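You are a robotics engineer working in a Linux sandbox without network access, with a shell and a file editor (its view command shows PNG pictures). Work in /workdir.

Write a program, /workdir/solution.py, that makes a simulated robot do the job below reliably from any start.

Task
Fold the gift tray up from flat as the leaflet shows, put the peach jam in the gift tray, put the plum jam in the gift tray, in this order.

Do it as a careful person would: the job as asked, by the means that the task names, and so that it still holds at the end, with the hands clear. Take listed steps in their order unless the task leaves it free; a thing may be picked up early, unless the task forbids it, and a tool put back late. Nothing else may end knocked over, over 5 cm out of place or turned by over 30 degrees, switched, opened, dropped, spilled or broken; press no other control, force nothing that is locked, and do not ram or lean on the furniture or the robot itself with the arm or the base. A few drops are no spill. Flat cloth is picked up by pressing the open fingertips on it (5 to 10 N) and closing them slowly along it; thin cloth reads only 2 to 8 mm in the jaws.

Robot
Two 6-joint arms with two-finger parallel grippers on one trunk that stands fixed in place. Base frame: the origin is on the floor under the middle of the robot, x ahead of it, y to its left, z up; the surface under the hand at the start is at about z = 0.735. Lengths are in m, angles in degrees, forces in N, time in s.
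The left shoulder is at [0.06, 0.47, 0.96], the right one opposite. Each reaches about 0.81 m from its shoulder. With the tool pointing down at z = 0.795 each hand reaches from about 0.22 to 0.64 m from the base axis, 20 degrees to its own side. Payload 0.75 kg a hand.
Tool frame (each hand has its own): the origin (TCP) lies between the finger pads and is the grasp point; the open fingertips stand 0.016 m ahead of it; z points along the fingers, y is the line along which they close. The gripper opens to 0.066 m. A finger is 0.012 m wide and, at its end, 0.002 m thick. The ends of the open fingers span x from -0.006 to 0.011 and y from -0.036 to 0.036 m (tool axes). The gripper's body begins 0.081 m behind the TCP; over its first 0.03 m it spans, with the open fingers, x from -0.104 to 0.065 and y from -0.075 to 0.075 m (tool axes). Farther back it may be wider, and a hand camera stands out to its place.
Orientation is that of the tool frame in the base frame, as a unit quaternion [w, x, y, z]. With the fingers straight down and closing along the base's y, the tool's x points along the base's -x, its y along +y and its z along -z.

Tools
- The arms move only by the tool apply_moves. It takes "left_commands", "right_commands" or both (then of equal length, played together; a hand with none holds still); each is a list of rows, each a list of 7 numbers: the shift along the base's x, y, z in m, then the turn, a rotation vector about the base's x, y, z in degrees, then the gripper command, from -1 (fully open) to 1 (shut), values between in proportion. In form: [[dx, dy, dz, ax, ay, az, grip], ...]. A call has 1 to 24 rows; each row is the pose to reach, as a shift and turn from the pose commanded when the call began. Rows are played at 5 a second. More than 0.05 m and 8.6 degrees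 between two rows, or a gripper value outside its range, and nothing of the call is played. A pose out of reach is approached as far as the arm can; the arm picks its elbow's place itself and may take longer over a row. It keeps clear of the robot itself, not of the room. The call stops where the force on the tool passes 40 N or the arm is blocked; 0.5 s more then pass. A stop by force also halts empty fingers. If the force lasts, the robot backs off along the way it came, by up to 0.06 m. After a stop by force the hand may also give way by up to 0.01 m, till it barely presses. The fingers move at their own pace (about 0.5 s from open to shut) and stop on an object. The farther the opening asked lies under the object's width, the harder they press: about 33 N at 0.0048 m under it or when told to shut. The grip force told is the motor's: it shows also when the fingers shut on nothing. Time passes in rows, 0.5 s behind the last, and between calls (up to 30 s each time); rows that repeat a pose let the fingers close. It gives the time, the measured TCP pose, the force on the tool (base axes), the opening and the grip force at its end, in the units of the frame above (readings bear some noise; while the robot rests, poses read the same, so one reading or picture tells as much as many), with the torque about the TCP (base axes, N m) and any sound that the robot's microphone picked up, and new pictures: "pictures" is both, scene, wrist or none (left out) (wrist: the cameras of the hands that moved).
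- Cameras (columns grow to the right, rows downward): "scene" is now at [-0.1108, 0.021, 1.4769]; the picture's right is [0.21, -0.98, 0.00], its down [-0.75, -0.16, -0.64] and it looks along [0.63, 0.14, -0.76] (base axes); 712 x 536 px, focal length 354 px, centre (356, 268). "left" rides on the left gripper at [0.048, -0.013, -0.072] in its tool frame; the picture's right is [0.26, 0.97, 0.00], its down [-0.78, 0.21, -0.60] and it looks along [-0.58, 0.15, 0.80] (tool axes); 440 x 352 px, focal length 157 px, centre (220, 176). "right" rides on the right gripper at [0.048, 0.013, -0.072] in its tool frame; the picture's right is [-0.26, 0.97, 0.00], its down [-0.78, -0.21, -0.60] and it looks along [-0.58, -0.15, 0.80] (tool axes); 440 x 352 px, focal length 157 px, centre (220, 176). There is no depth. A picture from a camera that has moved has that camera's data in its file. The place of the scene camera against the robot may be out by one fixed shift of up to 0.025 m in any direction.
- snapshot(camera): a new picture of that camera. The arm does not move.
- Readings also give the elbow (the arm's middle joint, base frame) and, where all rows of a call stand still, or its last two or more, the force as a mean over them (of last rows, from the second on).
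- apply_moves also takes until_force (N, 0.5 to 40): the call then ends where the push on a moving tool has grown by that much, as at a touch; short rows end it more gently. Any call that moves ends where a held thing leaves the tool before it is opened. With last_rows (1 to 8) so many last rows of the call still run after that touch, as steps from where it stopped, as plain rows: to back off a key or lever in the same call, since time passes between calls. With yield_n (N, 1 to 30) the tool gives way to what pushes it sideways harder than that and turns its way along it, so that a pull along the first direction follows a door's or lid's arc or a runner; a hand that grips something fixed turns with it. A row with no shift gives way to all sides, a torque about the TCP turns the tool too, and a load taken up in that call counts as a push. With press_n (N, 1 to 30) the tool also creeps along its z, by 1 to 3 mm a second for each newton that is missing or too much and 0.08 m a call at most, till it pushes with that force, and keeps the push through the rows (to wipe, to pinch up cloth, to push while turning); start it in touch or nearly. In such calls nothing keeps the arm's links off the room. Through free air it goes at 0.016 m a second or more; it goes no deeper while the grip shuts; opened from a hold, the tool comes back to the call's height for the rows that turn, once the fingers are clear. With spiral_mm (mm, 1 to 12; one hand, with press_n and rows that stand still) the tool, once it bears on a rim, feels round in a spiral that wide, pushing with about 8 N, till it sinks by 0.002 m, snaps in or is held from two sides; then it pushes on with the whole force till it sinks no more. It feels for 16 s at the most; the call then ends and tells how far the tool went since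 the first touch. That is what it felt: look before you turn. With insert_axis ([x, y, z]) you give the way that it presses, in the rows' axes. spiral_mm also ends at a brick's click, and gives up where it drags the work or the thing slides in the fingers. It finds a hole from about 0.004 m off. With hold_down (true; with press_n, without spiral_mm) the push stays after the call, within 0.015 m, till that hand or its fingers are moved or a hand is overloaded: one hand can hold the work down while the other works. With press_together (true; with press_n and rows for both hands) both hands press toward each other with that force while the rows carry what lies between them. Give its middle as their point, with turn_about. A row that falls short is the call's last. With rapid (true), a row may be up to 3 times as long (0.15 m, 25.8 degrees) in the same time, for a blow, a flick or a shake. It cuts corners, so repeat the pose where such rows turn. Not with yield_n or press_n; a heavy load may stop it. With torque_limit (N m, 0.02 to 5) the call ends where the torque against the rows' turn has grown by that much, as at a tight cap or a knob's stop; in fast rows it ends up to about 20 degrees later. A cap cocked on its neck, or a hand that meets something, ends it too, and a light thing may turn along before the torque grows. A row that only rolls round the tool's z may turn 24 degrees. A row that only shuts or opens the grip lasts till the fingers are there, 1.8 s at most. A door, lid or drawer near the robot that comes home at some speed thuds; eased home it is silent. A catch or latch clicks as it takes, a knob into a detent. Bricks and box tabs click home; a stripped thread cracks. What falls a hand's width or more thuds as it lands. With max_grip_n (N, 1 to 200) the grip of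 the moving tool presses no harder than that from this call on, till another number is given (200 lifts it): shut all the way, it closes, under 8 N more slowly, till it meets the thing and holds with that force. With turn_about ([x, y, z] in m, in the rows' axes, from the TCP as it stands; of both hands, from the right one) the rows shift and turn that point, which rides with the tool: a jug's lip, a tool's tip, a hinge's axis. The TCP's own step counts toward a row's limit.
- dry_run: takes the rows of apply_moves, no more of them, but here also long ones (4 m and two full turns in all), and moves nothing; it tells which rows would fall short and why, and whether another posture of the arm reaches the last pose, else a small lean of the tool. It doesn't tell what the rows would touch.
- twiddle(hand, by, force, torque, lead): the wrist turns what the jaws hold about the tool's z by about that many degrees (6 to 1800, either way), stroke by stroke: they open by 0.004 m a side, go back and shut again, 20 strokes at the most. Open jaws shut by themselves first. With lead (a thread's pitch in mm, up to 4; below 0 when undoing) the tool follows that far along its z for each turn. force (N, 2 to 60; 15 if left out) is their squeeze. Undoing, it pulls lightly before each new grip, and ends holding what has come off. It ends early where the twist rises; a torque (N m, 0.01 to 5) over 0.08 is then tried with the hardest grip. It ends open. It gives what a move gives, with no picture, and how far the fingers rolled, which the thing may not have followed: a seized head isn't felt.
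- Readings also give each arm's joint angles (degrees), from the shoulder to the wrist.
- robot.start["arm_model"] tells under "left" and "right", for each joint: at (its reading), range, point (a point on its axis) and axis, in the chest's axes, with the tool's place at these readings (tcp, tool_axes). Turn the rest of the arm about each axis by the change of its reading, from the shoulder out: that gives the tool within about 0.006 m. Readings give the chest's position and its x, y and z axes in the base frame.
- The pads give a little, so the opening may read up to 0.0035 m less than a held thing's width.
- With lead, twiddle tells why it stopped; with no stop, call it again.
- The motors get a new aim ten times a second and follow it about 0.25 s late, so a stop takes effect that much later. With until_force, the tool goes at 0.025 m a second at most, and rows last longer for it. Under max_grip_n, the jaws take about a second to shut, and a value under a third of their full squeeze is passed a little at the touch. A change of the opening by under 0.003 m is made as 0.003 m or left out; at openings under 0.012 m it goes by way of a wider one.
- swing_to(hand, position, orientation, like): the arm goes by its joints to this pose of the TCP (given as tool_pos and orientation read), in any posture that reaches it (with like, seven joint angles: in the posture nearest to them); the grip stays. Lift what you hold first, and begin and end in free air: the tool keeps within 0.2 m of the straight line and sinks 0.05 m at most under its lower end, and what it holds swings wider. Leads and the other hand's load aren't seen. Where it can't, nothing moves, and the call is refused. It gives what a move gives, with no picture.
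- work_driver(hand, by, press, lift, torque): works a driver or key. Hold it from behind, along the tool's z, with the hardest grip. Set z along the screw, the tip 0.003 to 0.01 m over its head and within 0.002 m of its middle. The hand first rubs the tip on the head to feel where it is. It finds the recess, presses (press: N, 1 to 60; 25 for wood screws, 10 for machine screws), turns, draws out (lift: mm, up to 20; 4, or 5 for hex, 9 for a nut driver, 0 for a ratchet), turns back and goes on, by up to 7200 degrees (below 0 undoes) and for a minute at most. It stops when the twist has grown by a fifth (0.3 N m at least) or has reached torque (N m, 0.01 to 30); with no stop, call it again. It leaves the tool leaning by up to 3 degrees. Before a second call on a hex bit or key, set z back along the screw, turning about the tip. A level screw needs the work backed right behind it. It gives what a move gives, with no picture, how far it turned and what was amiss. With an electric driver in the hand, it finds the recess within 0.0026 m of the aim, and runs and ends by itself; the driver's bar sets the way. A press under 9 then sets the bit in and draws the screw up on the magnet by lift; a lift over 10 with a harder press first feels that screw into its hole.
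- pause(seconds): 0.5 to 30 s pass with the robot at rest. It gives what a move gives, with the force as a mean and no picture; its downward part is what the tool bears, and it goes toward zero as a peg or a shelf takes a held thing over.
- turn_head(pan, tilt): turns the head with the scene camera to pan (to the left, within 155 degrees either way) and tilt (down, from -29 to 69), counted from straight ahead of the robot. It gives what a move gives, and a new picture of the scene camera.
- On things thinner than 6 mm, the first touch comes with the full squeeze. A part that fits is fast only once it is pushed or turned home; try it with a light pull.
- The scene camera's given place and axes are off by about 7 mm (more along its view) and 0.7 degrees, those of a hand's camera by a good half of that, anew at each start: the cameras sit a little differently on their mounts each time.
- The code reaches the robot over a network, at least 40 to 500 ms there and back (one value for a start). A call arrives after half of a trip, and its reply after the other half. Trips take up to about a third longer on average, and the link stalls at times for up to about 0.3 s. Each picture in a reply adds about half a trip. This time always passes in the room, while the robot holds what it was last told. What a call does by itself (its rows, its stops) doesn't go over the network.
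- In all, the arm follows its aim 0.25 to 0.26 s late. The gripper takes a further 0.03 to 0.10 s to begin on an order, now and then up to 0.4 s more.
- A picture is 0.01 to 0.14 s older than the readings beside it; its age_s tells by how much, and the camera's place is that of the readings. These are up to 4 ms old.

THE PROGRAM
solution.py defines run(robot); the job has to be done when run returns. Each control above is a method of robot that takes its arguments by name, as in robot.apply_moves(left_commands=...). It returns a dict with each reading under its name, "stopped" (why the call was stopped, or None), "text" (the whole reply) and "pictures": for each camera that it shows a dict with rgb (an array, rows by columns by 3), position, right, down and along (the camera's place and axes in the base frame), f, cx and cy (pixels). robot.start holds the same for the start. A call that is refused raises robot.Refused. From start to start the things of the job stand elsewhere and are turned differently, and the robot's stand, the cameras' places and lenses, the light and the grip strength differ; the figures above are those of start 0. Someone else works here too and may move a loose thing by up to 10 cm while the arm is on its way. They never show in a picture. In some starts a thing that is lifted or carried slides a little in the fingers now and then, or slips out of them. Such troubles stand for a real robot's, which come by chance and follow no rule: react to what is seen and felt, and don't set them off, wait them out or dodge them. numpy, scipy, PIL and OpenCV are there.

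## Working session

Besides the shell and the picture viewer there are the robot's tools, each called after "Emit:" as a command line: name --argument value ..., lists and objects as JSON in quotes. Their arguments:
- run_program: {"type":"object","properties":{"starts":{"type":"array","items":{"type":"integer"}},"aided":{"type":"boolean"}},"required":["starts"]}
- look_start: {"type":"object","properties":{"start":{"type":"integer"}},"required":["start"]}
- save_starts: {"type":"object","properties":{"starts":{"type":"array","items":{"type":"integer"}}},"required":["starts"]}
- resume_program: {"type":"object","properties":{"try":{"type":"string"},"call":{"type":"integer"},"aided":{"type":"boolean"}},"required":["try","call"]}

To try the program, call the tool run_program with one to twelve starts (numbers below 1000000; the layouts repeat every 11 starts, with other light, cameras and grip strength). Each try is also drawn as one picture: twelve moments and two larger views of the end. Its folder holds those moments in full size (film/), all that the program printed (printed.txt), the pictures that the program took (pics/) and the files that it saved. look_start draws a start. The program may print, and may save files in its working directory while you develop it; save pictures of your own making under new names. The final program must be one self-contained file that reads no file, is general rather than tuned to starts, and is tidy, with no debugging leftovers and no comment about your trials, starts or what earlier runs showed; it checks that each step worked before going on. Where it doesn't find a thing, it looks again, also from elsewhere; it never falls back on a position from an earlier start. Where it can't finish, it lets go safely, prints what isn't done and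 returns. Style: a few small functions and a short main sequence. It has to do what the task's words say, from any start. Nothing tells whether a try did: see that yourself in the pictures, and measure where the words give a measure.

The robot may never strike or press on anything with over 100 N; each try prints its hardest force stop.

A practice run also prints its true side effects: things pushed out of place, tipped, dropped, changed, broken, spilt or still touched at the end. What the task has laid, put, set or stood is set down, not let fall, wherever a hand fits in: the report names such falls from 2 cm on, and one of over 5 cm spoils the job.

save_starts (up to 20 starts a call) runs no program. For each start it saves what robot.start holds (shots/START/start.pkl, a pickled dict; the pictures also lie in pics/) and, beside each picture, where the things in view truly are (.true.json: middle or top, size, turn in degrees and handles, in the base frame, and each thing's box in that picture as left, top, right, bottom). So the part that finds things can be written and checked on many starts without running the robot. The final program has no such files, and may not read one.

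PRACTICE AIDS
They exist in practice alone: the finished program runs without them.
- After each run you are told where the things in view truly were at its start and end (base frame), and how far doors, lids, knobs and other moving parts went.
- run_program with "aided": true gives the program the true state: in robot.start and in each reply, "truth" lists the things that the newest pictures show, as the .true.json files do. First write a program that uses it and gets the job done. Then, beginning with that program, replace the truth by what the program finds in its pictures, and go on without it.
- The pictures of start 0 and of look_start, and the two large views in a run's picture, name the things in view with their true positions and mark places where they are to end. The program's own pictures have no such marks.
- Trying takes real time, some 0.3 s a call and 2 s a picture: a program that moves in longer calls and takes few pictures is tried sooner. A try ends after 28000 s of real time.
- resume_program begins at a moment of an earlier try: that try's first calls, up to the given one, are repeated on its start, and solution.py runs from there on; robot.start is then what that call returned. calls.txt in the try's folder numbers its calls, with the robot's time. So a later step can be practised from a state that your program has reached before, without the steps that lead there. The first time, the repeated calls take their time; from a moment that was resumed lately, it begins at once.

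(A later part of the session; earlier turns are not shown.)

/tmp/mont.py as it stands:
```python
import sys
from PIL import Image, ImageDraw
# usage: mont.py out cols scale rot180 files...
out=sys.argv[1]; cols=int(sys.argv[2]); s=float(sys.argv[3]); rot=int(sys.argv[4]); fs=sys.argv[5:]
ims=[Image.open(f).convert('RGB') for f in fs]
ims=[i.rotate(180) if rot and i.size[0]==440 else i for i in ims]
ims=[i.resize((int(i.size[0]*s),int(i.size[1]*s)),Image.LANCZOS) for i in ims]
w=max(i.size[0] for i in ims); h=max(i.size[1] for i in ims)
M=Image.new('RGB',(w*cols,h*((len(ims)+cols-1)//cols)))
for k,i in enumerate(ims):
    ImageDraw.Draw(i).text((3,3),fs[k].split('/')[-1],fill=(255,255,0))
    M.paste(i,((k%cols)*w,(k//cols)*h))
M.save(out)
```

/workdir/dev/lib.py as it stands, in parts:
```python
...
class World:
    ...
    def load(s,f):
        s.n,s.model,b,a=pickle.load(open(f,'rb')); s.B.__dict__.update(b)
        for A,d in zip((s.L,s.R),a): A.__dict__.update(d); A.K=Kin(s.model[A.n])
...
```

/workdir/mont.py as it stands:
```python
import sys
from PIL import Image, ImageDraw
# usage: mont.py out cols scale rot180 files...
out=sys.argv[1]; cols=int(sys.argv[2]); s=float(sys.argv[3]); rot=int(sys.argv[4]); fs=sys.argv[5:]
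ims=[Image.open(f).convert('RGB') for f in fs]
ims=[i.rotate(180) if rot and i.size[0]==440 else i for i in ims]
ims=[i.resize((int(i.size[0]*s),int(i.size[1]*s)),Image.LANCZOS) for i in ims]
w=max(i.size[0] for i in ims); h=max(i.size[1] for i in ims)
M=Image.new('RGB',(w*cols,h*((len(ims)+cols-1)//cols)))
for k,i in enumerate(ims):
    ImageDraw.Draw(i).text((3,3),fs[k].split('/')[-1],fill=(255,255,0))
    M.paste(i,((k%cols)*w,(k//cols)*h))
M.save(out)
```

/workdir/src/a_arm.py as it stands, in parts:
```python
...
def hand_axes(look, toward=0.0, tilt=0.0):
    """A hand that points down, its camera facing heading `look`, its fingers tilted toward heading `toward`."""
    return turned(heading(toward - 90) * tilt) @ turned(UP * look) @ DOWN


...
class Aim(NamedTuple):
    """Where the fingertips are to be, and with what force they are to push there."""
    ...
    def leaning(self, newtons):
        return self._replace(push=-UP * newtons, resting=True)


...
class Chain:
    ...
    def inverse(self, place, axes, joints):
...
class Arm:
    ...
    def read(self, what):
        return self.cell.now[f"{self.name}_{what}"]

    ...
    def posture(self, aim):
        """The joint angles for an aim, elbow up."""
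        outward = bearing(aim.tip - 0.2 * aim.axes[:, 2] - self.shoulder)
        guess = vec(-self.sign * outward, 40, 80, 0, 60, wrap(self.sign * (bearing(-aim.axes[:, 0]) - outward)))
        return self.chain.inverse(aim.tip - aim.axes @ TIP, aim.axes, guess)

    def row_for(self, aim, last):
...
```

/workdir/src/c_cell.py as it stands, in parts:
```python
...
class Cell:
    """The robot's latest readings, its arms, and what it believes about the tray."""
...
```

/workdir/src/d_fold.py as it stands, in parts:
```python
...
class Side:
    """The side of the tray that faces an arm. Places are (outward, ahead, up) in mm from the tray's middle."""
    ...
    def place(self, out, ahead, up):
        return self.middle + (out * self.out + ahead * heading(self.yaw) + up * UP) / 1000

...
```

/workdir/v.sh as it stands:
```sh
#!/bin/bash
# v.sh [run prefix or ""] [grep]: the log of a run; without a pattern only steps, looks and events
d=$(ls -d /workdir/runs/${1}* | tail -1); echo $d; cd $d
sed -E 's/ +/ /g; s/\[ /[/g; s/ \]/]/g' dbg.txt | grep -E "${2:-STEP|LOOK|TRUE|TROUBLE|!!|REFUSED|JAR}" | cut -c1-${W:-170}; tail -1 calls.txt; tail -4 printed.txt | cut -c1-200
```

```bash
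cd /workdir; W=200 ./v.sh 078_start2 | sed -n '/pack_jar/,$p' | cut -c1-110; W=170 ./v.sh 078_start4 "." | head -42
```

```text
STEP #259 pack_jar peach
 JAR #262 peach scene [398 232 812] true [0.396, 0.23, 0.782] tilt 0
 JAR #262 plum scene [475 311 812] true [0.475, 0.308, 0.782] tilt 0
 LOOK #263 s pts 157 agr 0.94 (327 -46 -90) w+:88 w-:90 e++:84 e+-:83 e-+:80 e--:81 o+:88 t+:87 i+:93 o-:87 t-
 TRUE (326 -46 -90) w+:89 w-:90 e++:90 e+-:90 e-+:90 e--:90 o+:90 t+:84 i+:95 o-:90 t-:89 i-:90
 JAR #265 peach left None true [0.396, 0.23, 0.782] tilt 0
TROUBLE #265 pack_jar the peach jam is gone
STEP #266 pack_jar peach
 JAR #268 peach scene [402 232 812] true [0.396, 0.23, 0.782] tilt 0
 JAR #268 plum scene [476 309 812] true [0.475, 0.308, 0.782] tilt 0
 LOOK #269 s pts 158 agr 0.94 (327 -46 -90) w+:88 w-:90 e++:84 e+-:83 e-+:80 e--:81 o+:88 t+:87 i+:93 o-:87 t-
 TRUE (326 -46 -90) w+:89 w-:90 e++:90 e+-:90 e-+:90 e--:90 o+:90 t+:84 i+:95 o-:90 t-:89 i-:90
 JAR #271 peach left [401 228 808] true [0.396, 0.23, 0.782] tilt 0
 LOOK #276 sl pts 166 agr 0.96 (327 -46 -90) w+:88 w-:90 e++:84 e+-:83 e-+:80 e--:81 o+:88 t+:87 i+:93 o-:87 t
 TRUE (326 -46 -90) w+:89 w-:90 e++:90 e+-:90 e-+:90 e--:90 o+:90 t+:84 i+:95 o-:90 t-:89 i-:90
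 JAR #283 peach scene [324 -78 812] true [0.324, -0.078, 0.773] tilt 0
 JAR #283 plum scene [476 311 812] true [0.475, 0.308, 0.782] tilt 0
 LOOK #284 s pts 149 agr 0.91 (327 -46 -90) w+:88 w-:90 e++:84 e+-:83 e-+:80 e--:81 o+:88 t+:87 i+:93 o-:87 t-
 TRUE (326 -46 -90) w+:89 w-:90 e++:90 e+-:90 e-+:90 e--:90 o+:90 t+:84 i+:95 o-:90 t-:89 i-:90
STEP #284 pack_jar plum
 JAR #285 peach scene [324 -77 812] true [0.324, -0.078, 0.773] tilt 0
 JAR #285 plum scene [476 308 812] true [0.475, 0.308, 0.782] tilt 0
 LOOK #286 s pts 147 agr 0.91 (327 -46 -90) w+:88 w-:90 e++:84 e+-:83 e-+:80 e--:81 o+:88 t+:87 i+:93 o-:87 t-
 TRUE (326 -46 -90) w+:89 w-:90 e++:90 e+-:90 e-+:90 e--:90 o+:90 t+:84 i+:95 o-:90 t-:89 i-:90
 JAR #288 plum left [479 306 814] true [0.475, 0.308, 0.782] tilt 0
 LOOK #293 sl pts 193 agr 0.92 (327 -46 -90) w+:88 w-:90 e++:84 e+-:83 e-+:82 e--:81 o+:89 t+:88 i+:93 o-:87 t
 TRUE (326 -46 -90) w+:89 w-:90 e++:90 e+-:90 e-+:90 e--:90 o+:90 t+:84 i+:95 o-:90 t-:89 i-:90
 JAR #300 peach scene [325 -77 812] true [0.324, -0.078, 0.773] tilt 0
 JAR #300 plum scene [323 -1 812] true [0.324, -0.002, 0.773] tilt 0
 LOOK #301 s pts 139 agr 0.86 (327 -46 -90) w+:88 w-:90 e++:84 e+-:83 e-+:82 e--:81 o+:88 t+:88 i+:92 o-:87 t-
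 TRUE (326 -46 -90) w+:89 w-:90 e++:90 e+-:90 e-+:90 e--:90 o+:90 t+:84 i+:95 o-:90 t-:89 i-:90
 LOOK #303 s pts 168 agr 0.87 (333 -50 -90) w+:90 w-:90 e++:84 e+-:83 e-+:82 e--:81 o+:89 t+:88 i+:92 o-:87 t-
 TRUE (326 -46 -90) w+:89 w-:90 e++:90 e+-:90 e-+:90 e--:90 o+:90 t+:84 i+:95 o-:90 t-:89 i-:90
 LOOK #305 s pts 130 agr 0.90 (321 -46 -90) w+:90 w-:91 e++:84 e+-:83 e-+:82 e--:81 o+:90 t+:88 i+:92 o-:86 t-
 TRUE (326 -46 -90) w+:89 w-:90 e++:90 e+-:90 e-+:90 e--:90 o+:90 t+:84 i+:95 o-:90 t-:89 i-:90
305 542.8 s snapshot
Beginning anew: the peach jam is gone
All done.
/workdir/runs/078_start4
STEP #2 fold_tray
 LOOK #4 s pts 274 agr 0.95 (480 -56 -59) [0. 0. 0.] [0. 0. 0.]
 TRUE (496 -41 -59) 
STEP #4 shove_blank
 #5 l approach [-158 70 80] d [1 -1 2] F5 w66.1 | (496 -41 -59) 
 #6 r approach [158 -70 80] d [-2 0 1] F4 w66.1 | (496 -41 -59) 
 LOOK #9 slr pts 594 agr 0.98 (501 -46 -59) [2.7 -0.8 1.9] [-1.2 -1.1 -1.2]
 TRUE (496 -41 -59) 
 #10 l shove_blank [58 200 2] d [0 0 3] F8 w0.0 | (496 -41 -59) 
 #10 r shove_blank [104 -143 2] d [2 1 1] F4 w0.0 | (496 -41 -59) 
 #12 l shove_blank [-156 50 2] d [3 0 2] F11 w0.0 | (434 -84 -2) 
 #12 r shove_blank [156 -50 2] d [4 -2 4] F15 w0.0 | (434 -84 -2) 
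 #13 l shove_blank [-163 56 80] d [1 -1 2] F6 w0.0 | (434 -84 -2) 
 #13 r shove_blank [163 -56 80] d [2 0 6] F9 w0.0 | (434 -84 -2) 
 LOOK #18 slr pts 463 agr 0.94 (439 -87 -1) [3.4 -0.9 0.7] [-1.3 -1. -0.5]
 TRUE (434 -84 -2) 
STEP #18 fold_wall right
 #19 r approach [-15 -96 81] d [1 2 1] F5 w59.9 | (434 -84 -2) 
 #20 l approach [-15 8 89] d [0 1 -3] F4 w0.0 | (434 -84 -2) 
 LOOK #23 srl pts 562 agr 0.98 (438 -87 -1) [3.4 -1.3 0.9] [-1.4 -1.2 -0.5]
 TRUE (434 -84 -2) 
 #24 l pin_floor [-15 8 26] d [-1 2 -4] F5 w0.0 | (434 -84 -2) 
 #25 !! left hand out of reach, approached as far as the arm can: row 7 (row 7: joint 2 at its end (1 is at the shoulder); short by 0.011 m and 1.0 degrees)
 #27 l pin_floor [-14 8 7] d [0 0 0] F9 w0.0 | (434 -83 -1) 
TROUBLE #27 fold_wall a pose is out of reach
TROUBLE #27 fold_tray a pose is out of reach
 #28 l let_go [-14 23 84] d [0 -1 4] F7 w0.0 | (433 -83 -1) 
 #29 r let_go [-15 -103 157] d [1 -2 -1] F7 w65.9 | (433 -83 -1) 
STEP #29 fold_tray
 #30 l park [-89 505 245] d [0 2 -4] F8 w66.1 | (433 -83 -1) 
 #31 r park [-71 -335 245] d [-2 -1 -3] F9 w65.9 | (433 -83 -1) 
 LOOK #32 s pts 278 agr 0.95 (438 -86 -1) [3.4 -1.3 0.9] [-1.4 -1.2 -0.5]
 TRUE (433 -83 -1) 
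STEP #32 fold_wall right
 #33 r approach [-15 -96 81] d [0 2 2] F5 w59.9 | (433 -83 -1) 
 #34 l approach [-15 8 89] d [-1 0 1] F6 w0.0 | (433 -83 -1) 
 LOOK #37 srl pts 558 agr 0.98 (438 -86 -1) [3.4 -1.3 0.9] [-1.4 -1.3 -0.5]
 TRUE (433 -83 -1) 
 #38 l pin_floor [-15 8 26] d [-1 1 0] F5 w0.0 | (433 -83 -1) 
 #39 !! left hand out of reach, approached as far as the arm can: row 7 (row 7: joint 2 at its end (1 is at the shoulder); short by 0.011 m and 1.0 degrees)
 #41 l pin_floor [-16 8 6] d [0 0 0] F10 w0.0 | (434 -84 -2) 
```

```bash
cd /workdir; W=170 ./v.sh 078_start3 | sed -n '1,90p'
```

```text
/workdir/runs/078_start3
STEP #2 fold_tray
 LOOK #4 s pts 275 agr 0.95 (490 -54 -79) [0. 0. 0.] [0. 0. 0.]
 TRUE (482 -60 -79) 
STEP #4 shove_blank
 LOOK #9 slr pts 510 agr 0.97 (482 -60 -79) [0.6 0.5 3.4] [1.2 1.3 1.8]
 TRUE (482 -60 -79) 
 LOOK #18 slr pts 455 agr 0.94 (435 -83 -1) [0.9 1. 3.9] [1.3 1.7 1.4]
 TRUE (437 -82 -2) 
STEP #18 fold_wall right
 LOOK #23 srl pts 523 agr 0.98 (433 -81 -1) [1.2 0.2 3.9] [1.5 1.8 1.2]
 TRUE (437 -82 -2) 
 #31 !! stopped in row 1 (left hand): the force on the tool passed its limit at 40 N (the readings are from after the stop); the commanded pose is now the measured one
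TROUBLE #33 fold_wall stopped in row 1 (left hand): the force on the tool passed its limit at 40 N (the readings are from after the stop); the commanded pose is now the m
TROUBLE #33 fold_tray stopped in row 1 (left hand): the force on the tool passed its limit at 40 N (the readings are from after the stop); the commanded pose is now the m
STEP #35 fold_tray
 LOOK #38 s pts 279 agr 0.96 (438 -70 -2) [1.2 0.2 3.9] [1.5 1.8 1.1]
 TRUE (441 -70 -2) 
STEP #38 fold_wall right
 LOOK #43 srl pts 530 agr 0.98 (438 -70 -2) [1.3 0.2 3.8] [1.5 1.7 1.1]
 TRUE (441 -70 -2) 
 LOOK #56 sr pts 345 agr 0.96 (441 -64 0) w-:10 [1.2 0.2 3.8] [1.6 1.6 1.1]
 TRUE (445 -64 -0) w-:9
 LOOK #70 sr pts 329 agr 0.96 (440 -65 -1) w-:36 [1.2 0.2 3.8] [1.5 1.7 1.]
 TRUE (444 -65 -1) w-:36
 LOOK #78 slr pts 491 agr 0.94 (442 -64 1) w-:87 e+-:-18 e--:-18 [1.4 0.2 3.7] [1.4 1.8 1.]
 TRUE (446 -65 0) w-:87 e+-:-17 e--:-17
STEP #78 fold_wall left
 LOOK #83 slr pts 404 agr 0.97 (443 -65 1) w-:87 e+-:-18 e--:-18 [1.4 0.4 3.6] [1.5 1.6 1.4]
 TRUE (446 -65 0) w-:87 e+-:-17 e--:-17
TROUBLE #83 fold_wall the tray has changed
TROUBLE #83 fold_tray the tray has changed
STEP #85 fold_tray
 LOOK #88 s pts 247 agr 0.95 (443 -64 1) w-:87 e+-:-18 e--:-18 [1.4 0.5 3.6] [1.5 1.6 1.4]
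 TRUE (446 -65 0) w-:87 e+-:-17 e--:-17
STEP #88 carry_tray
 LOOK #92 sr pts 312 agr 0.95 (443 -64 1) w-:87 e+-:-18 e--:-18 [1.4 0.5 3.6] [1.5 1.5 1.4]
 TRUE (446 -65 0) w-:87 e+-:-17 e--:-17
 LOOK #99 sr pts 299 agr 0.95 (420 -75 -0) w-:87 e+-:-18 e--:-18 [1.3 0.5 3.6] [1.5 1.6 1.3]
 TRUE (423 -76 -1) w-:87 e+-:-17 e--:-17
STEP #99 fold_wall left
 LOOK #104 slr pts 386 agr 0.97 (419 -75 -0) w-:87 e+-:-18 e--:-18 [1.5 0.5 3.4] [1.6 1.6 1.4]
 TRUE (423 -76 -1) w-:87 e+-:-17 e--:-17
 LOOK #119 sl pts 270 agr 0.98 (422 -97 -1) w+:27 w-:78 e+-:-18 e--:-18 [1.5 0.6 3.4] [1.6 1.6 1.4]
 TRUE (425 -98 -1) w+:28 w-:79 e+-:-17 e--:-17
 LOOK #128 slr pts 414 agr 0.96 (424 -100 -3) w+:86 w-:79 e++:-12 e+-:-18 e-+:-11 e--:-18 [1.3 0.4 3.1] [1.8 1.5 1.1]
 TRUE (427 -101 -3) w+:86 w-:79 e++:-11 e+-:-17 e-+:-11 e--:-17
STEP #128 carry_tray
 LOOK #132 sr pts 267 agr 0.95 (424 -100 -3) w+:86 w-:79 e++:-12 e+-:-18 e-+:-11 e--:-18 [1.3 0.4 3.1] [1.6 1.7 1.2]
 TRUE (427 -101 -3) w+:86 w-:79 e++:-11 e+-:-17 e-+:-11 e--:-17
 LOOK #139 sr pts 281 agr 0.92 (341 -98 -90) w+:86 w-:79 e++:-12 e+-:-18 e-+:-11 e--:-18 [1.3 0.3 3.1] [1.5 1.3 1.]
 TRUE (342 -100 -90) w+:85 w-:87 e++:-11 e+-:-17 e-+:-11 e--:-17
STEP #139 fold_ears right
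 LOOK #144 srl pts 480 agr 0.88 (341 -98 -90) w+:86 w-:80 e++:-12 e+-:-18 e-+:-11 e--:-17 [1.6 -0.5 3.1] [1.2 1.3 0.9]
 TRUE (342 -100 -90) w+:85 w-:87 e++:-11 e+-:-17 e-+:-11 e--:-17
TROUBLE #144 fold_ears the tray is not as expected
TROUBLE #144 fold_tray the tray is not as expected
STEP #146 fold_tray
 LOOK #149 s pts 280 agr 0.96 (341 -98 -90) w+:86 w-:80 e++:-12 e+-:-18 e-+:-11 e--:-18 [1.3 0.3 3.1] [1.5 1.3 1.1]
 TRUE (342 -100 -90) w+:85 w-:87 e++:-11 e+-:-17 e-+:-11 e--:-17
STEP #149 fold_ears right
 LOOK #154 srl pts 476 agr 0.88 (341 -98 -90) w+:86 w-:80 e++:-12 e+-:-18 e-+:-11 e--:-17 [1.8 -0.3 2.9] [1.2 1.3 0.9]
 TRUE (342 -100 -90) w+:85 w-:87 e++:-11 e+-:-17 e-+:-11 e--:-17
 LOOK #168 slr pts 496 agr 0.97 (344 -101 -90) w+:78 w-:77 e++:82 e+-:73 e-+:-11 e--:-17 [1.7 -0.5 2.8] [1.1 1.3 1.6]
 TRUE (346 -102 -90) w+:78 w-:81 e++:82 e+-:81 e-+:-11 e--:-17
STEP #168 fold_ears left
 LOOK #173 slr pts 459 agr 0.89 (344 -101 -90) w+:78 w-:81 e++:82 e+-:80 e-+:-11 e--:-17 [1.4 0.1 3.2] [1.4 1. 1.5]
 TRUE (346 -102 -90) w+:78 w-:81 e++:82 e+-:81 e-+:-11 e--:-17
 LOOK #187 slr pts 470 agr 0.96 (339 -98 -90) w+:78 w-:82 e++:82 e+-:80 e-+:80 e--:10 [0.9 0.3 4.] [1.5 0.9 1.4]
 TRUE (341 -100 -90) w+:78 w-:81 e++:82 e+-:81 e-+:81 e--:80
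STEP #187 fold_ears left
 LOOK #192 slr pts 431 agr 0.90 (339 -99 -90) w+:78 w-:82 e++:82 e+-:81 e-+:80 e--:10 [0.9 0.2 4.] [1.4 1. 1.4]
 TRUE (341 -100 -90) w+:78 w-:81 e++:82 e+-:81 e-+:81 e--:80
 LOOK #202 slr pts 487 agr 0.96 (333 -97 -91) w+:79 w-:80 e++:83 e+-:81 e-+:80 e--:80 [1. 0.2 3.9] [1.6 1.1 1.1]
 TRUE (335 -98 -91) w+:78 w-:80 e++:82 e+-:81 e-+:81 e--:80
STEP #202 fold_end left
 LOOK #207 slr pts 498 agr 0.96 (333 -97 -90) w+:79 w-:80 e++:82 e+-:81 e-+:80 e--:80 [0.9 0.1 4.] [1.5 1.1 1.2]
 TRUE (335 -98 -91) w+:78 w-:80 e++:82 e+-:81 e-+:81 e--:80
 LOOK #228 sl pts 286 agr 0.91 (334 -48 -90) w+:83 w-:90 e++:83 e+-:81 e-+:80 e--:80 o-:50 t-:21 [0.9 0.1 4.2] [1.5 1.1 1.1]
 TRUE (337 -49 -91) w+:83 w-:90 e++:82 e+-:81 e-+:81 e--:86 o-:48 t-:22
 #248 !! heard: click, click
 LOOK #254 slr pts 321 agr 0.95 (334 -49 -90) w+:86 w-:90 e++:82 e+-:81 e-+:80 e--:80 o-:89 t-:86 i-:93 [0.6 0.4 4.3] [1.6 1.1 1.1]
 TRUE (336 -49 -90) w+:88 w-:90 e++:82 e+-:81 e-+:90 e--:90 o-:90 t-:86 i-:93
STEP #254 fold_end left
 LOOK #259 slr pts 323 agr 0.95 (333 -49 -90) w+:86 w-:90 e++:82 e+-:81 e-+:80 e--:80 o-:88 t-:86 i-:93 [0.6 0.4 4.3] [1.7 1.1 1.2]
 TRUE (336 -49 -90) w+:88 w-:90 e++:82 e+-:81 e-+:90 e--:90 o-:90 t-:86 i-:93
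 LOOK #265 sl pts 214 agr 0.94 (333 -48 -90) w+:86 w-:90 e++:82 e+-:81 e-+:80 e--:80 o-:88 t-:86 i-:93 [0.4 0.3 4.3] [1.6 1.1 1.2]
 TRUE (336 -47 -90) w+:88 w-:90 e++:82 e+-:81 e-+:90 e--:90 o-:90 t-:86 i-:93
 LOOK #289 slr pts 346 agr 0.94 (334 -47 -90) w+:87 w-:90 e++:82 e+-:81 e-+:81 e--:80 o-:88 t-:86 i-:93 [0.4 0.6 4.3] [1.6 1. 1.2]
 TRUE (336 -48 -91) w+:88 w-:90 e++:82 e+-:81 e-+:90 e--:90 o-:89 t-:88 i-:91
```

```bash
cd /workdir; W=230 ./v.sh 078_start3 "." | sed -n '/STEP #18 /,/STEP #35/p' | grep -E "pin_floor|pry" | cut -c1-110;  W=230 ./v.sh 078_start3 "." | sed -n '/LOOK #228/,/LOOK #254/p' | sed -E 's/e\+\+.* e--:[0-9]+//' | cut -c1-150; W=200 ./v.sh 078_start3 "." | grep -A1 "!! stop" | grep -v '!!' | cut -c1-100 | grep -v '^--'
```

```text
 #24 l pin_floor [-15 8 26] d [3 0 -1] F6 w0.0 | (437 -82 -2) 
 #25 l pin_floor [-15 8 4] d [3 0 3] F24 w0.0 | (437 -81 -2) 
 #26 r pry_wall [-15 -87 31] d [0 1 0] F5 w60.0 hold [-4 5 21] | (436 -81 -2) 
 #27 r pry_wall [-15 -87 16] d [1 0 -1] F5 w60.0 hold [-3 4 20] | (436 -81 -2) 
 #28 r pry_wall [-15 -87 8] d [0 -1 1] F15 w60.0 hold [-3 3 20] | (436 -81 -2) 
 #29 r pry_wall [-15 -87 8] d [1 -6 -1] F18 w46.0 hold [3 -4 21] | (436 -81 -2) 
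 #30 r pry_wall [-15 -88 7] d [1 -2 0] F19 w36.5 hold [2 -3 23] | (436 -81 -2) 
 #33 r pry_wall [-12 -94 6] d [1 -3 -2] F8 w8.7 | (439 -74 -1) 
 LOOK #228 sl pts 286 agr 0.91 (334 -48 -90) w+:83 w-:90  o-:50 t-:21 [0.9 0.1 4.2] [1.5 1.1 1.1]
 TRUE (337 -49 -91) w+:83 w-:90  o-:48 t-:22
 #229 l roll_flap [-184 0 63] d [0 0 -1] F4 w60.0 hold [-1 0 16] | (337 -49 -91) w+:83 w-:90  o-:48 t-:22
 #230 l roll_flap [-82 0 15] d [0 -2 -3] F16 w37.2 hold [-1 0 15] | (337 -49 -91) w+:84 w-:90  o-:90 t-:86 i-:72
 #231 l roll_flap [-95 0 15] d [2 -2 -4] F23 w17.1 hold [-1 0 15] | (336 -49 -90) w+:84 w-:90  o-:90 t-:71 i-:109
 #232 l seat_tabs [-90 0 26] d [1 1 1] F18 w19.0 hold [-1 1 14] | (336 -49 -90) w+:84 w-:91  o-:90 t-:70 i-:109
 #233 l seat_tabs [-90 0 26] d [1 1 0] F10 w8.4 hold [0 0 16] | (336 -49 -90) w+:84 w-:91  o-:90 t-:70 i-:110
 #234 l seat_tabs [-90 0 26] d [1 1 1] F9 w8.4 hold [-1 0 14] | (336 -49 -90) w+:84 w-:91  o-:90 t-:70 i-:110
 #235 l seat_tabs [-90 0 12] d [1 1 2] F12 w9.1 hold [0 1 15] | (336 -49 -90) w+:84 w-:90  o-:90 t-:77 i-:103
 #236 l seat_tabs [-90 0 12] d [-2 0 -5] F5 w24.3 hold [0 -1 15] | (336 -49 -90) w+:84 w-:90  o-:90 t-:76 i-:103
 #237 l seat_tabs [-90 0 26] d [2 -1 1] F17 w18.2 hold [-1 0 14] | (336 -49 -90) w+:84 w-:90  o-:90 t-:76 i-:103
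 #238 l seat_tabs [-90 0 26] d [1 -1 1] F14 w8.7 hold [0 0 16] | (336 -49 -90) w+:84 w-:90  o-:90 t-:76 i-:104
 #239 l seat_tabs [-90 0 26] d [1 0 1] F8 w8.7 hold [0 0 15] | (336 -49 -90) w+:84 w-:90  o-:90 t-:76 i-:104
 #240 l seat_tabs [-90 0 12] d [1 0 1] F14 w9.1 hold [-1 0 14] | (336 -49 -90) w+:84 w-:90  o-:90 t-:78 i-:103
 #241 l seat_tabs [-90 0 12] d [-2 -2 -5] F4 w23.9 hold [1 0 16] | (336 -49 -90) w+:84 w-:90  o-:90 t-:77 i-:102
 #242 l seat_tabs [-90 0 26] d [1 1 0] F18 w18.2 hold [0 0 16] | (336 -49 -90) w+:84 w-:90  o-:90 t-:76 i-:102
 #243 l seat_tabs [-90 0 26] d [1 0 0] F9 w8.7 hold [0 0 15] | (336 -49 -90) w+:84 w-:90  o-:90 t-:78 i-:103
 #244 l seat_tabs [-90 0 26] d [0 0 0] F16 w8.7 hold [-1 1 14] | (336 -49 -90) w+:84 w-:90  o-:90 t-:78 i-:103
 #245 l seat_tabs [-90 0 12] d [1 1 3] F19 w9.1 hold [-1 1 15] | (336 -49 -90) w+:84 w-:90  o-:90 t-:79 i-:101
 #246 l seat_tabs [-90 0 12] d [-3 -1 -5] F5 w23.9 hold [1 0 16] | (336 -49 -90) w+:84 w-:90  o-:90 t-:78 i-:101
 #247 l press_ridge [-88 0 64] d [0 0 -1] F4 w0.0 hold [0 1 14] | (336 -49 -90) w+:84 w-:90  o-:90 t-:78 i-:101
 #248 !! heard: click, click
 #248 l press_ridge [-88 0 81] d [-1 0 -2] F7 w0.0 hold [0 1 15] | (336 -49 -90) w+:88 w-:90  o-:89 t-:86 i-:93
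 #249 l fold_end [-152 -12 98] d [0 0 0] F13 w39.9 hold [1 1 15] | (336 -49 -90) w+:88 w-:90  o-:90 t-:86 i-:93
 #250 r release_wall [32 -58 25] d [0 0 -2] F3 w33.8 | (336 -49 -90) w+:88 w-:90  o-:90 t-:86 i-:93
 #251 r release_wall [32 -58 90] d [-1 1 1] F7 w33.8 | (336 -49 -90) w+:88 w-:90  o-:90 t-:86 i-:93
 LOOK #254 slr pts 321 agr 0.95 (334 -49 -90) w+:86 w-:90  o-:89 t-:86 i-:93 [0.6 0.4 4.3] [1.6 1.1 1.1]
 #33 r pry_wall [-12 -94 6] d [1 -3 -2] F8 w8.7 | (439 -74 -1) 
 #1036 l seat_tabs [-96 -1 9] d [1 0 0] F11 w20.1 | (351 -53 -93) w+:89 w-:90 e++:81 e+-:80 e-+:90 e
 #1433 l seat_tabs [-95 -1 9] d [1 0 0] F11 w20.1 | (347 -47 -91) w+:90 w-:90 e++:81 e+-:80 e-+:90 e
 #1853 l seat_tabs [-95 -1 8] d [0 0 0] F10 w23.9 | (367 -51 -102) w+:90 w-:90 e++:80 e+-:79 e-+:90 
 #2285 l seat_tabs [-95 0 8] d [1 0 0] F9 w20.1 | (370 -49 -102) w+:90 w-:90 e++:80 e+-:79 e-+:90 e-
 #2681 l seat_tabs [-95 -3 8] d [2 0 0] F10 w20.1 | (364 -54 -98) w+:90 w-:90 e++:80 e+-:79 e-+:90 e
 #2972 l seat_tabs [-94 0 9] d [0 0 0] F8 w18.2 | (355 -52 -95) w+:90 w-:90 e++:80 e+-:78 e-+:90 e--
```

```bash
cd /workdir; python3 mont.py /tmp/v/a.png 3 0.5 0 runs/078_start3/o144_*.jpg runs/078_start3/o187_*.jpg; python3 mont.py /tmp/v/b.png 3 1 0 runs/078_start2/j265_left.png runs/078_start2/j271_left.png runs/078_start2/j288_left.png
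```

```text
(no output)
```

View /tmp/v/a.png

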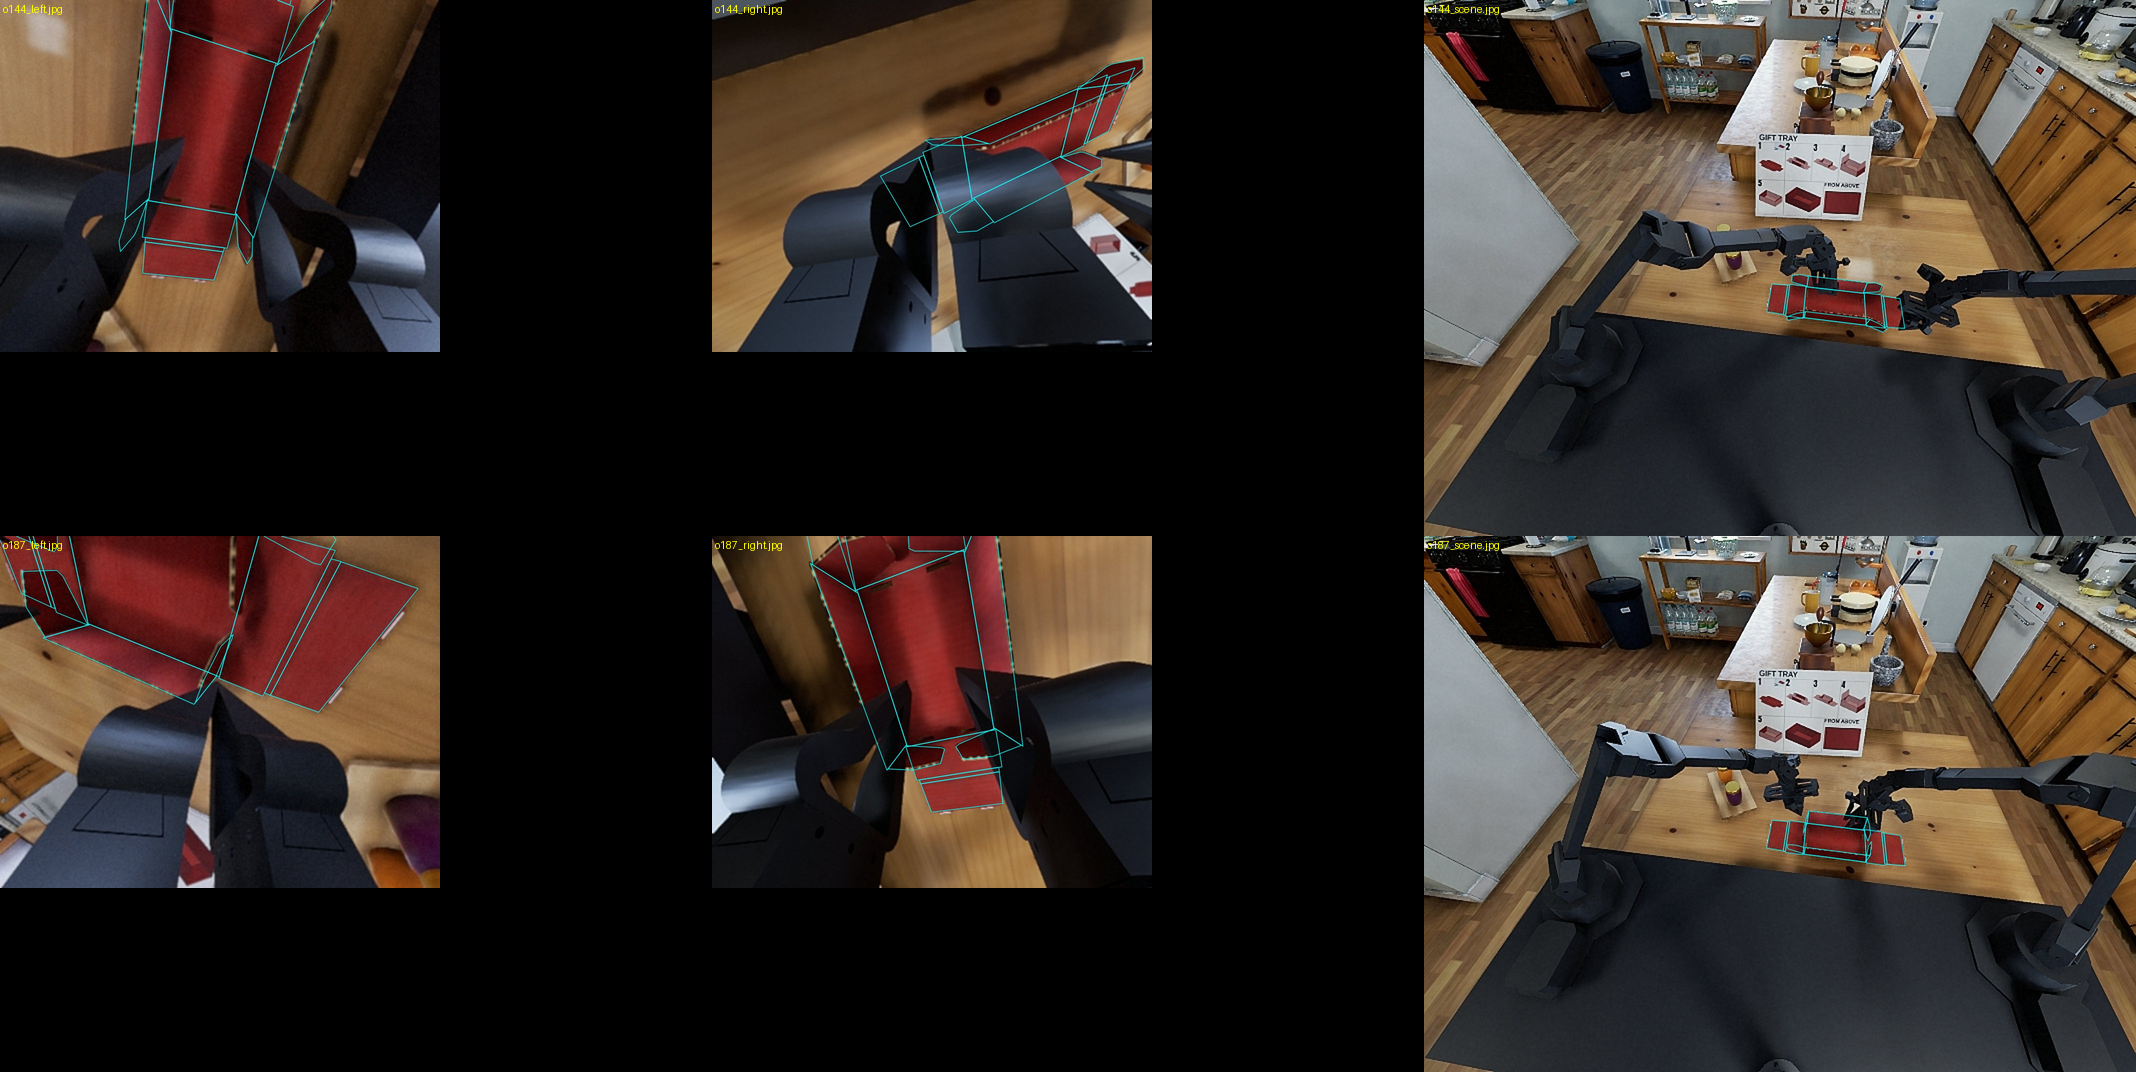

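View /tmp/v/b.png

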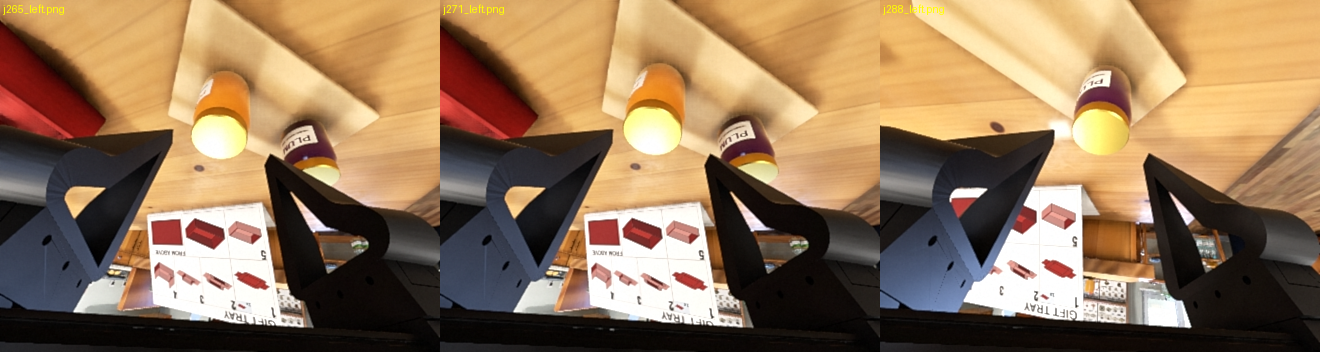

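```bash
cd /workdir; W=230 ./v.sh 078_start3 "." | sed -n '/LOOK #207/,/LOOK #228/p' | sed -E 's/e\+\+.* e--:[0-9]+//' | cut -c1-120 | head -12; W=230 ./v.sh 078_start2 "." | grep -E "grip_wall|release_wall|heard|seat_tabs|press_ridge" | sed -E 's/e\+\+.* e--:[0-9]+//' | cut -c1-140 | tail -32;  grep -h heard runs/*/dbg.txt | sed 's/.*heard//' | sort | uniq -c; python3 -c "
import pickle;s=pickle.load(open('shots/0/start.pkl','rb'));print(s['arm_model']['left']['range'])"
```

```text
 LOOK #207 slr pts 498 agr 0.96 (333 -97 -90) w+:79 w-:80  [0.9 0.1 4.] [1.5 1.1 1.2]
 TRUE (335 -98 -91) w+:78 w-:80 
 #208 r grip_wall [30 61 25] d [1 -2 -1] F5 w39.5 | (335 -98 -91) w+:78 w-:80 
 #209 r grip_wall [30 56 25] d [-1 0 3] F13 w1.9 | (335 -96 -91) w+:87 w-:80 
 #210 r release_wall [30 56 25] d [0 0 2] F11 w33.8 | (336 -96 -91) w+:86 w-:80 
 #211 r release_wall [30 56 90] d [0 0 2] F6 w33.8 | (336 -96 -91) w+:86 w-:80 
 #212 r grip_wall [30 -61 25] d [-2 1 1] F5 w39.9 | (336 -96 -91) w+:86 w-:80 
 #213 r grip_wall [30 -57 25] d [-2 0 1] F9 w1.9 | (336 -95 -91) w+:86 w-:90 
 #214 r slide_tray [30 -57 25] d [-2 0 0] F12 w1.9 | (336 -95 -90) w+:86 w-:90 
 #215 r raise_flap [30 -57 55] d [-2 0 1] F7 w1.9 | (334 -95 -90) w+:86 w-:76 
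 #216 l raise_flap [-192 -12 21] d [1 2 0] F11 w65.4 | (334 -94 -90) w+:86 w-:76 
 #217 l raise_flap [-167 -12 27] d [-1 2 -2] F8 w65.7 | (335 -94 -90) w+:86 w-:76 
 #198 l seat_tabs [-90 0 26] d [-1 -1 -1] F16 w17.6 hold [-2 0 14] | (324 -47 -90) w+:86 w-:90  o-:90 t-:79 i-:100
 #199 l seat_tabs [-90 0 26] d [1 -1 0] F14 w8.6 hold [-3 -1 13] | (324 -46 -90) w+:86 w-:90  o-:90 t-:80 i-:101
 #200 l seat_tabs [-90 0 26] d [0 -1 0] F14 w8.6 hold [-2 0 12] | (324 -46 -90) w+:86 w-:90  o-:90 t-:80 i-:101
 #201 !! heard: click, click
 #201 l seat_tabs [-90 0 12] d [1 0 13] F32 w8.6 hold [-2 1 12] | (324 -47 -90) w+:87 w-:90  o-:90 t-:80 i-:100
 #202 l seat_tabs [-90 0 12] d [-3 -2 -6] F4 w23.6 hold [-1 0 14] | (324 -47 -90) w+:88 w-:90  o-:90 t-:80 i-:99
 #203 l press_ridge [-88 0 64] d [0 -2 0] F5 w0.0 hold [-1 0 14] | (324 -47 -90) w+:88 w-:90  o-:90 t-:80 i-:99
 #204 l press_ridge [-88 0 81] d [1 2 3] F7 w0.0 hold [-1 0 15] | (324 -47 -90) w+:88 w-:90  o-:89 t-:89 i-:90
 #206 r release_wall [33 -59 25] d [-1 0 -1] F3 w33.9 | (324 -47 -90) w+:88 w-:90  o-:89 t-:89 i-:90
 #207 r release_wall [33 -59 90] d [-1 1 -1] F7 w33.9 | (324 -47 -90) w+:88 w-:90  o-:89 t-:89 i-:90
 #216 l grip_wall [-30 -62 25] d [-2 1 0] F5 w40.0 | (324 -47 -90) w+:88 w-:90  o-:89 t-:89 i-:90
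 #217 l grip_wall [-30 -56 25] d [1 3 0] F8 w1.9 | (328 -47 -91) w+:88 w-:90  o-:89 t-:89 i-:90
 #237 r seat_tabs [90 0 26] d [0 0 0] F14 w19.0 hold [1 1 15] | (327 -46 -90) w+:88 w-:90  o+:90 t+:70 i+:107 o-:89 t-:89 i-:90
 #238 r seat_tabs [90 0 26] d [0 0 0] F12 w8.4 hold [1 1 15] | (327 -46 -90) w+:88 w-:90  o+:90 t+:71 i+:110 o-:89 t-:89 i-:90
 #239 r seat_tabs [90 0 26] d [0 0 0] F11 w8.4 hold [2 1 15] | (327 -46 -90) w+:88 w-:90  o+:90 t+:71 i+:110 o-:89 t-:89 i-:90
 #240 r seat_tabs [90 0 12] d [0 0 13] F33 w8.4 hold [1 2 13] | (327 -46 -90) w+:88 w-:90  o+:90 t+:72 i+:108 o-:89 t-:89 i-:90
 #241 r seat_tabs [90 0 12] d [0 -1 -1] F4 w24.5 hold [1 0 15] | (327 -46 -90) w+:88 w-:90  o+:89 t+:74 i+:97 o-:89 t-:89 i-:90
 #242 r seat_tabs [90 0 26] d [-1 -2 -2] F14 w18.7 hold [1 0 16] | (326 -46 -90) w+:88 w-:90  o+:89 t+:72 i+:97 o-:89 t-:89 i-:90
 #243 r seat_tabs [90 0 26] d [0 -1 -2] F6 w8.3 hold [1 0 16] | (327 -46 -90) w+:88 w-:90  o+:90 t+:70 i+:110 o-:89 t-:89 i-:90
 #244 r seat_tabs [90 0 26] d [0 -1 -1] F5 w8.3 hold [1 0 14] | (326 -46 -90) w+:88 w-:90  o+:90 t+:70 i+:110 o-:89 t-:89 i-:90
 #245 r seat_tabs [90 0 12] d [0 -1 11] F33 w8.5 hold [2 1 14] | (326 -46 -90) w+:88 w-:90  o+:90 t+:77 i+:104 o-:89 t-:89 i-:90
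 #246 r seat_tabs [90 0 12] d [3 -3 -6] F7 w24.5 hold [0 1 15] | (326 -46 -90) w+:88 w-:90  o+:90 t+:77 i+:102 o-:89 t-:89 i-:90
 #247 r seat_tabs [90 0 26] d [1 0 -2] F14 w18.5 hold [1 0 14] | (326 -46 -90) w+:88 w-:90  o+:90 t+:78 i+:102 o-:89 t-:89 i-:90
 #248 r seat_tabs [90 0 26] d [1 0 -2] F8 w8.6 hold [2 0 14] | (326 -46 -90) w+:88 w-:90  o+:90 t+:78 i+:102 o-:89 t-:89 i-:90
 #249 r seat_tabs [90 0 26] d [0 0 -2] F8 w8.6 hold [1 1 15] | (326 -46 -90) w+:88 w-:90  o+:90 t+:78 i+:102 o-:89 t-:89 i-:90
 #250 !! heard: click, click
 #250 r seat_tabs [90 0 12] d [0 0 11] F34 w8.7 hold [2 0 14] | (326 -46 -90) w+:89 w-:90  o+:90 t+:80 i+:100 o-:90 t-:89 i-:90
 #251 r seat_tabs [90 0 12] d [4 -3 -8] F1 w23.5 hold [1 0 15] | (326 -46 -90) w+:89 w-:90  o+:90 t+:80 i+:99 o-:90 t-:89 i-:90
 #252 r press_ridge [88 0 64] d [-1 1 2] F6 w0.0 hold [1 1 15] | (326 -46 -90) w+:89 w-:90  o+:90 t+:80 i+:99 o-:90 t-:89 i-:90
 #253 r press_ridge [88 0 81] d [1 -1 -3] F6 w0.0 hold [0 0 16] | (326 -46 -90) w+:89 w-:90  o+:90 t+:84 i+:95 o-:90 t-:89 i-:90
 #255 l release_wall [-29 -59 25] d [0 0 -3] F6 w33.8 | (326 -46 -90) w+:89 w-:90  o+:90 t+:84 i+:95 o-:90 t-:89 i-:90
 #256 l release_wall [-29 -59 90] d [3 2 5] F6 w33.8 | (326 -46 -90) w+:89 w-:90  o+:90 t+:84 i+:95 o-:90 t-:89 i-:90
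      9 : click, click
[[-175.0, 175.0], [-104.0, 70.0], [0.0, 0.0], [2.0, 178.0], [-175.0, 175.0], [-105.0, 126.0], [-175.0, 175.0]]
```

```bash
cd /workdir; cat > /tmp/off.py <<'E'
import pickle, os, sys
os.chdir('/workdir')
exec(''.join(open('src/'+f).read() for f in sorted(os.listdir('src')) if f[0] in 'abcdef' and f.endswith('.py')))
np.set_printoptions(precision=1, suppress=True, linewidth=200)
class R:
    start=pickle.load(open('shots/0/start.pkl','rb'))
cell=Cell(R)
def cmd(arm,aim):
    q=arm.posture(aim); r=arm.row_for(aim, arm.row._replace(joints=q))
    lim=arm.chain.limits.copy(); arm.chain.limits[1,1]=100
    j=arm.chain.inverse(r.position,r.axes,q); arm.chain.limits[:]=lim
    return q[1], j[1]
E
cat > /tmp/t.py <<'E'
exec(open('/tmp/off.py').read())
for pose in [(0.42,-0.075,0),(0.434,-0.084,0),(0.442,-0.091,0)]:
    cell.belief.mean[:3]=pose; s=Side(cell.right)
    for tilt,tw in (22,-90),(26,-90),(30,-90),(26,-70),(30,-70):
        a=Aim(s.place(-8,-15,4.5),hand_axes(70,tw,tilt),0).leaning(24)
        try: print(pose,tilt,tw,np.array(cmd(cell.left,a)))
        except Trouble as t: print(pose,tilt,tw,t)
E
python3 /tmp/t.py
```

```text
(0.42, -0.075, 0) 22 -90 [61.6 63.9]
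(0.42, -0.075, 0) 26 -90 [59.5 61.9]
(0.42, -0.075, 0) 30 -90 [58.  60.3]
(0.42, -0.075, 0) 26 -70 [56.2 58.5]
(0.42, -0.075, 0) 30 -70 [54.5 56.8]
(0.434, -0.084, 0) 22 -90 [66.5 68.9]
(0.434, -0.084, 0) 26 -90 [63.7 66.1]
(0.434, -0.084, 0) 30 -90 [61.7 64.1]
(0.434, -0.084, 0) 26 -70 [59.7 62.1]
(0.434, -0.084, 0) 30 -70 [57.6 60. ]
(0.442, -0.091, 0) 22 -90 a pose is out of reach
(0.442, -0.091, 0) 26 -90 [67.2 69.6]
(0.442, -0.091, 0) 30 -90 [64.6 67.1]
(0.442, -0.091, 0) 26 -70 [62.3 64.8]
(0.442, -0.091, 0) 30 -70 [59.9 62.4]
```

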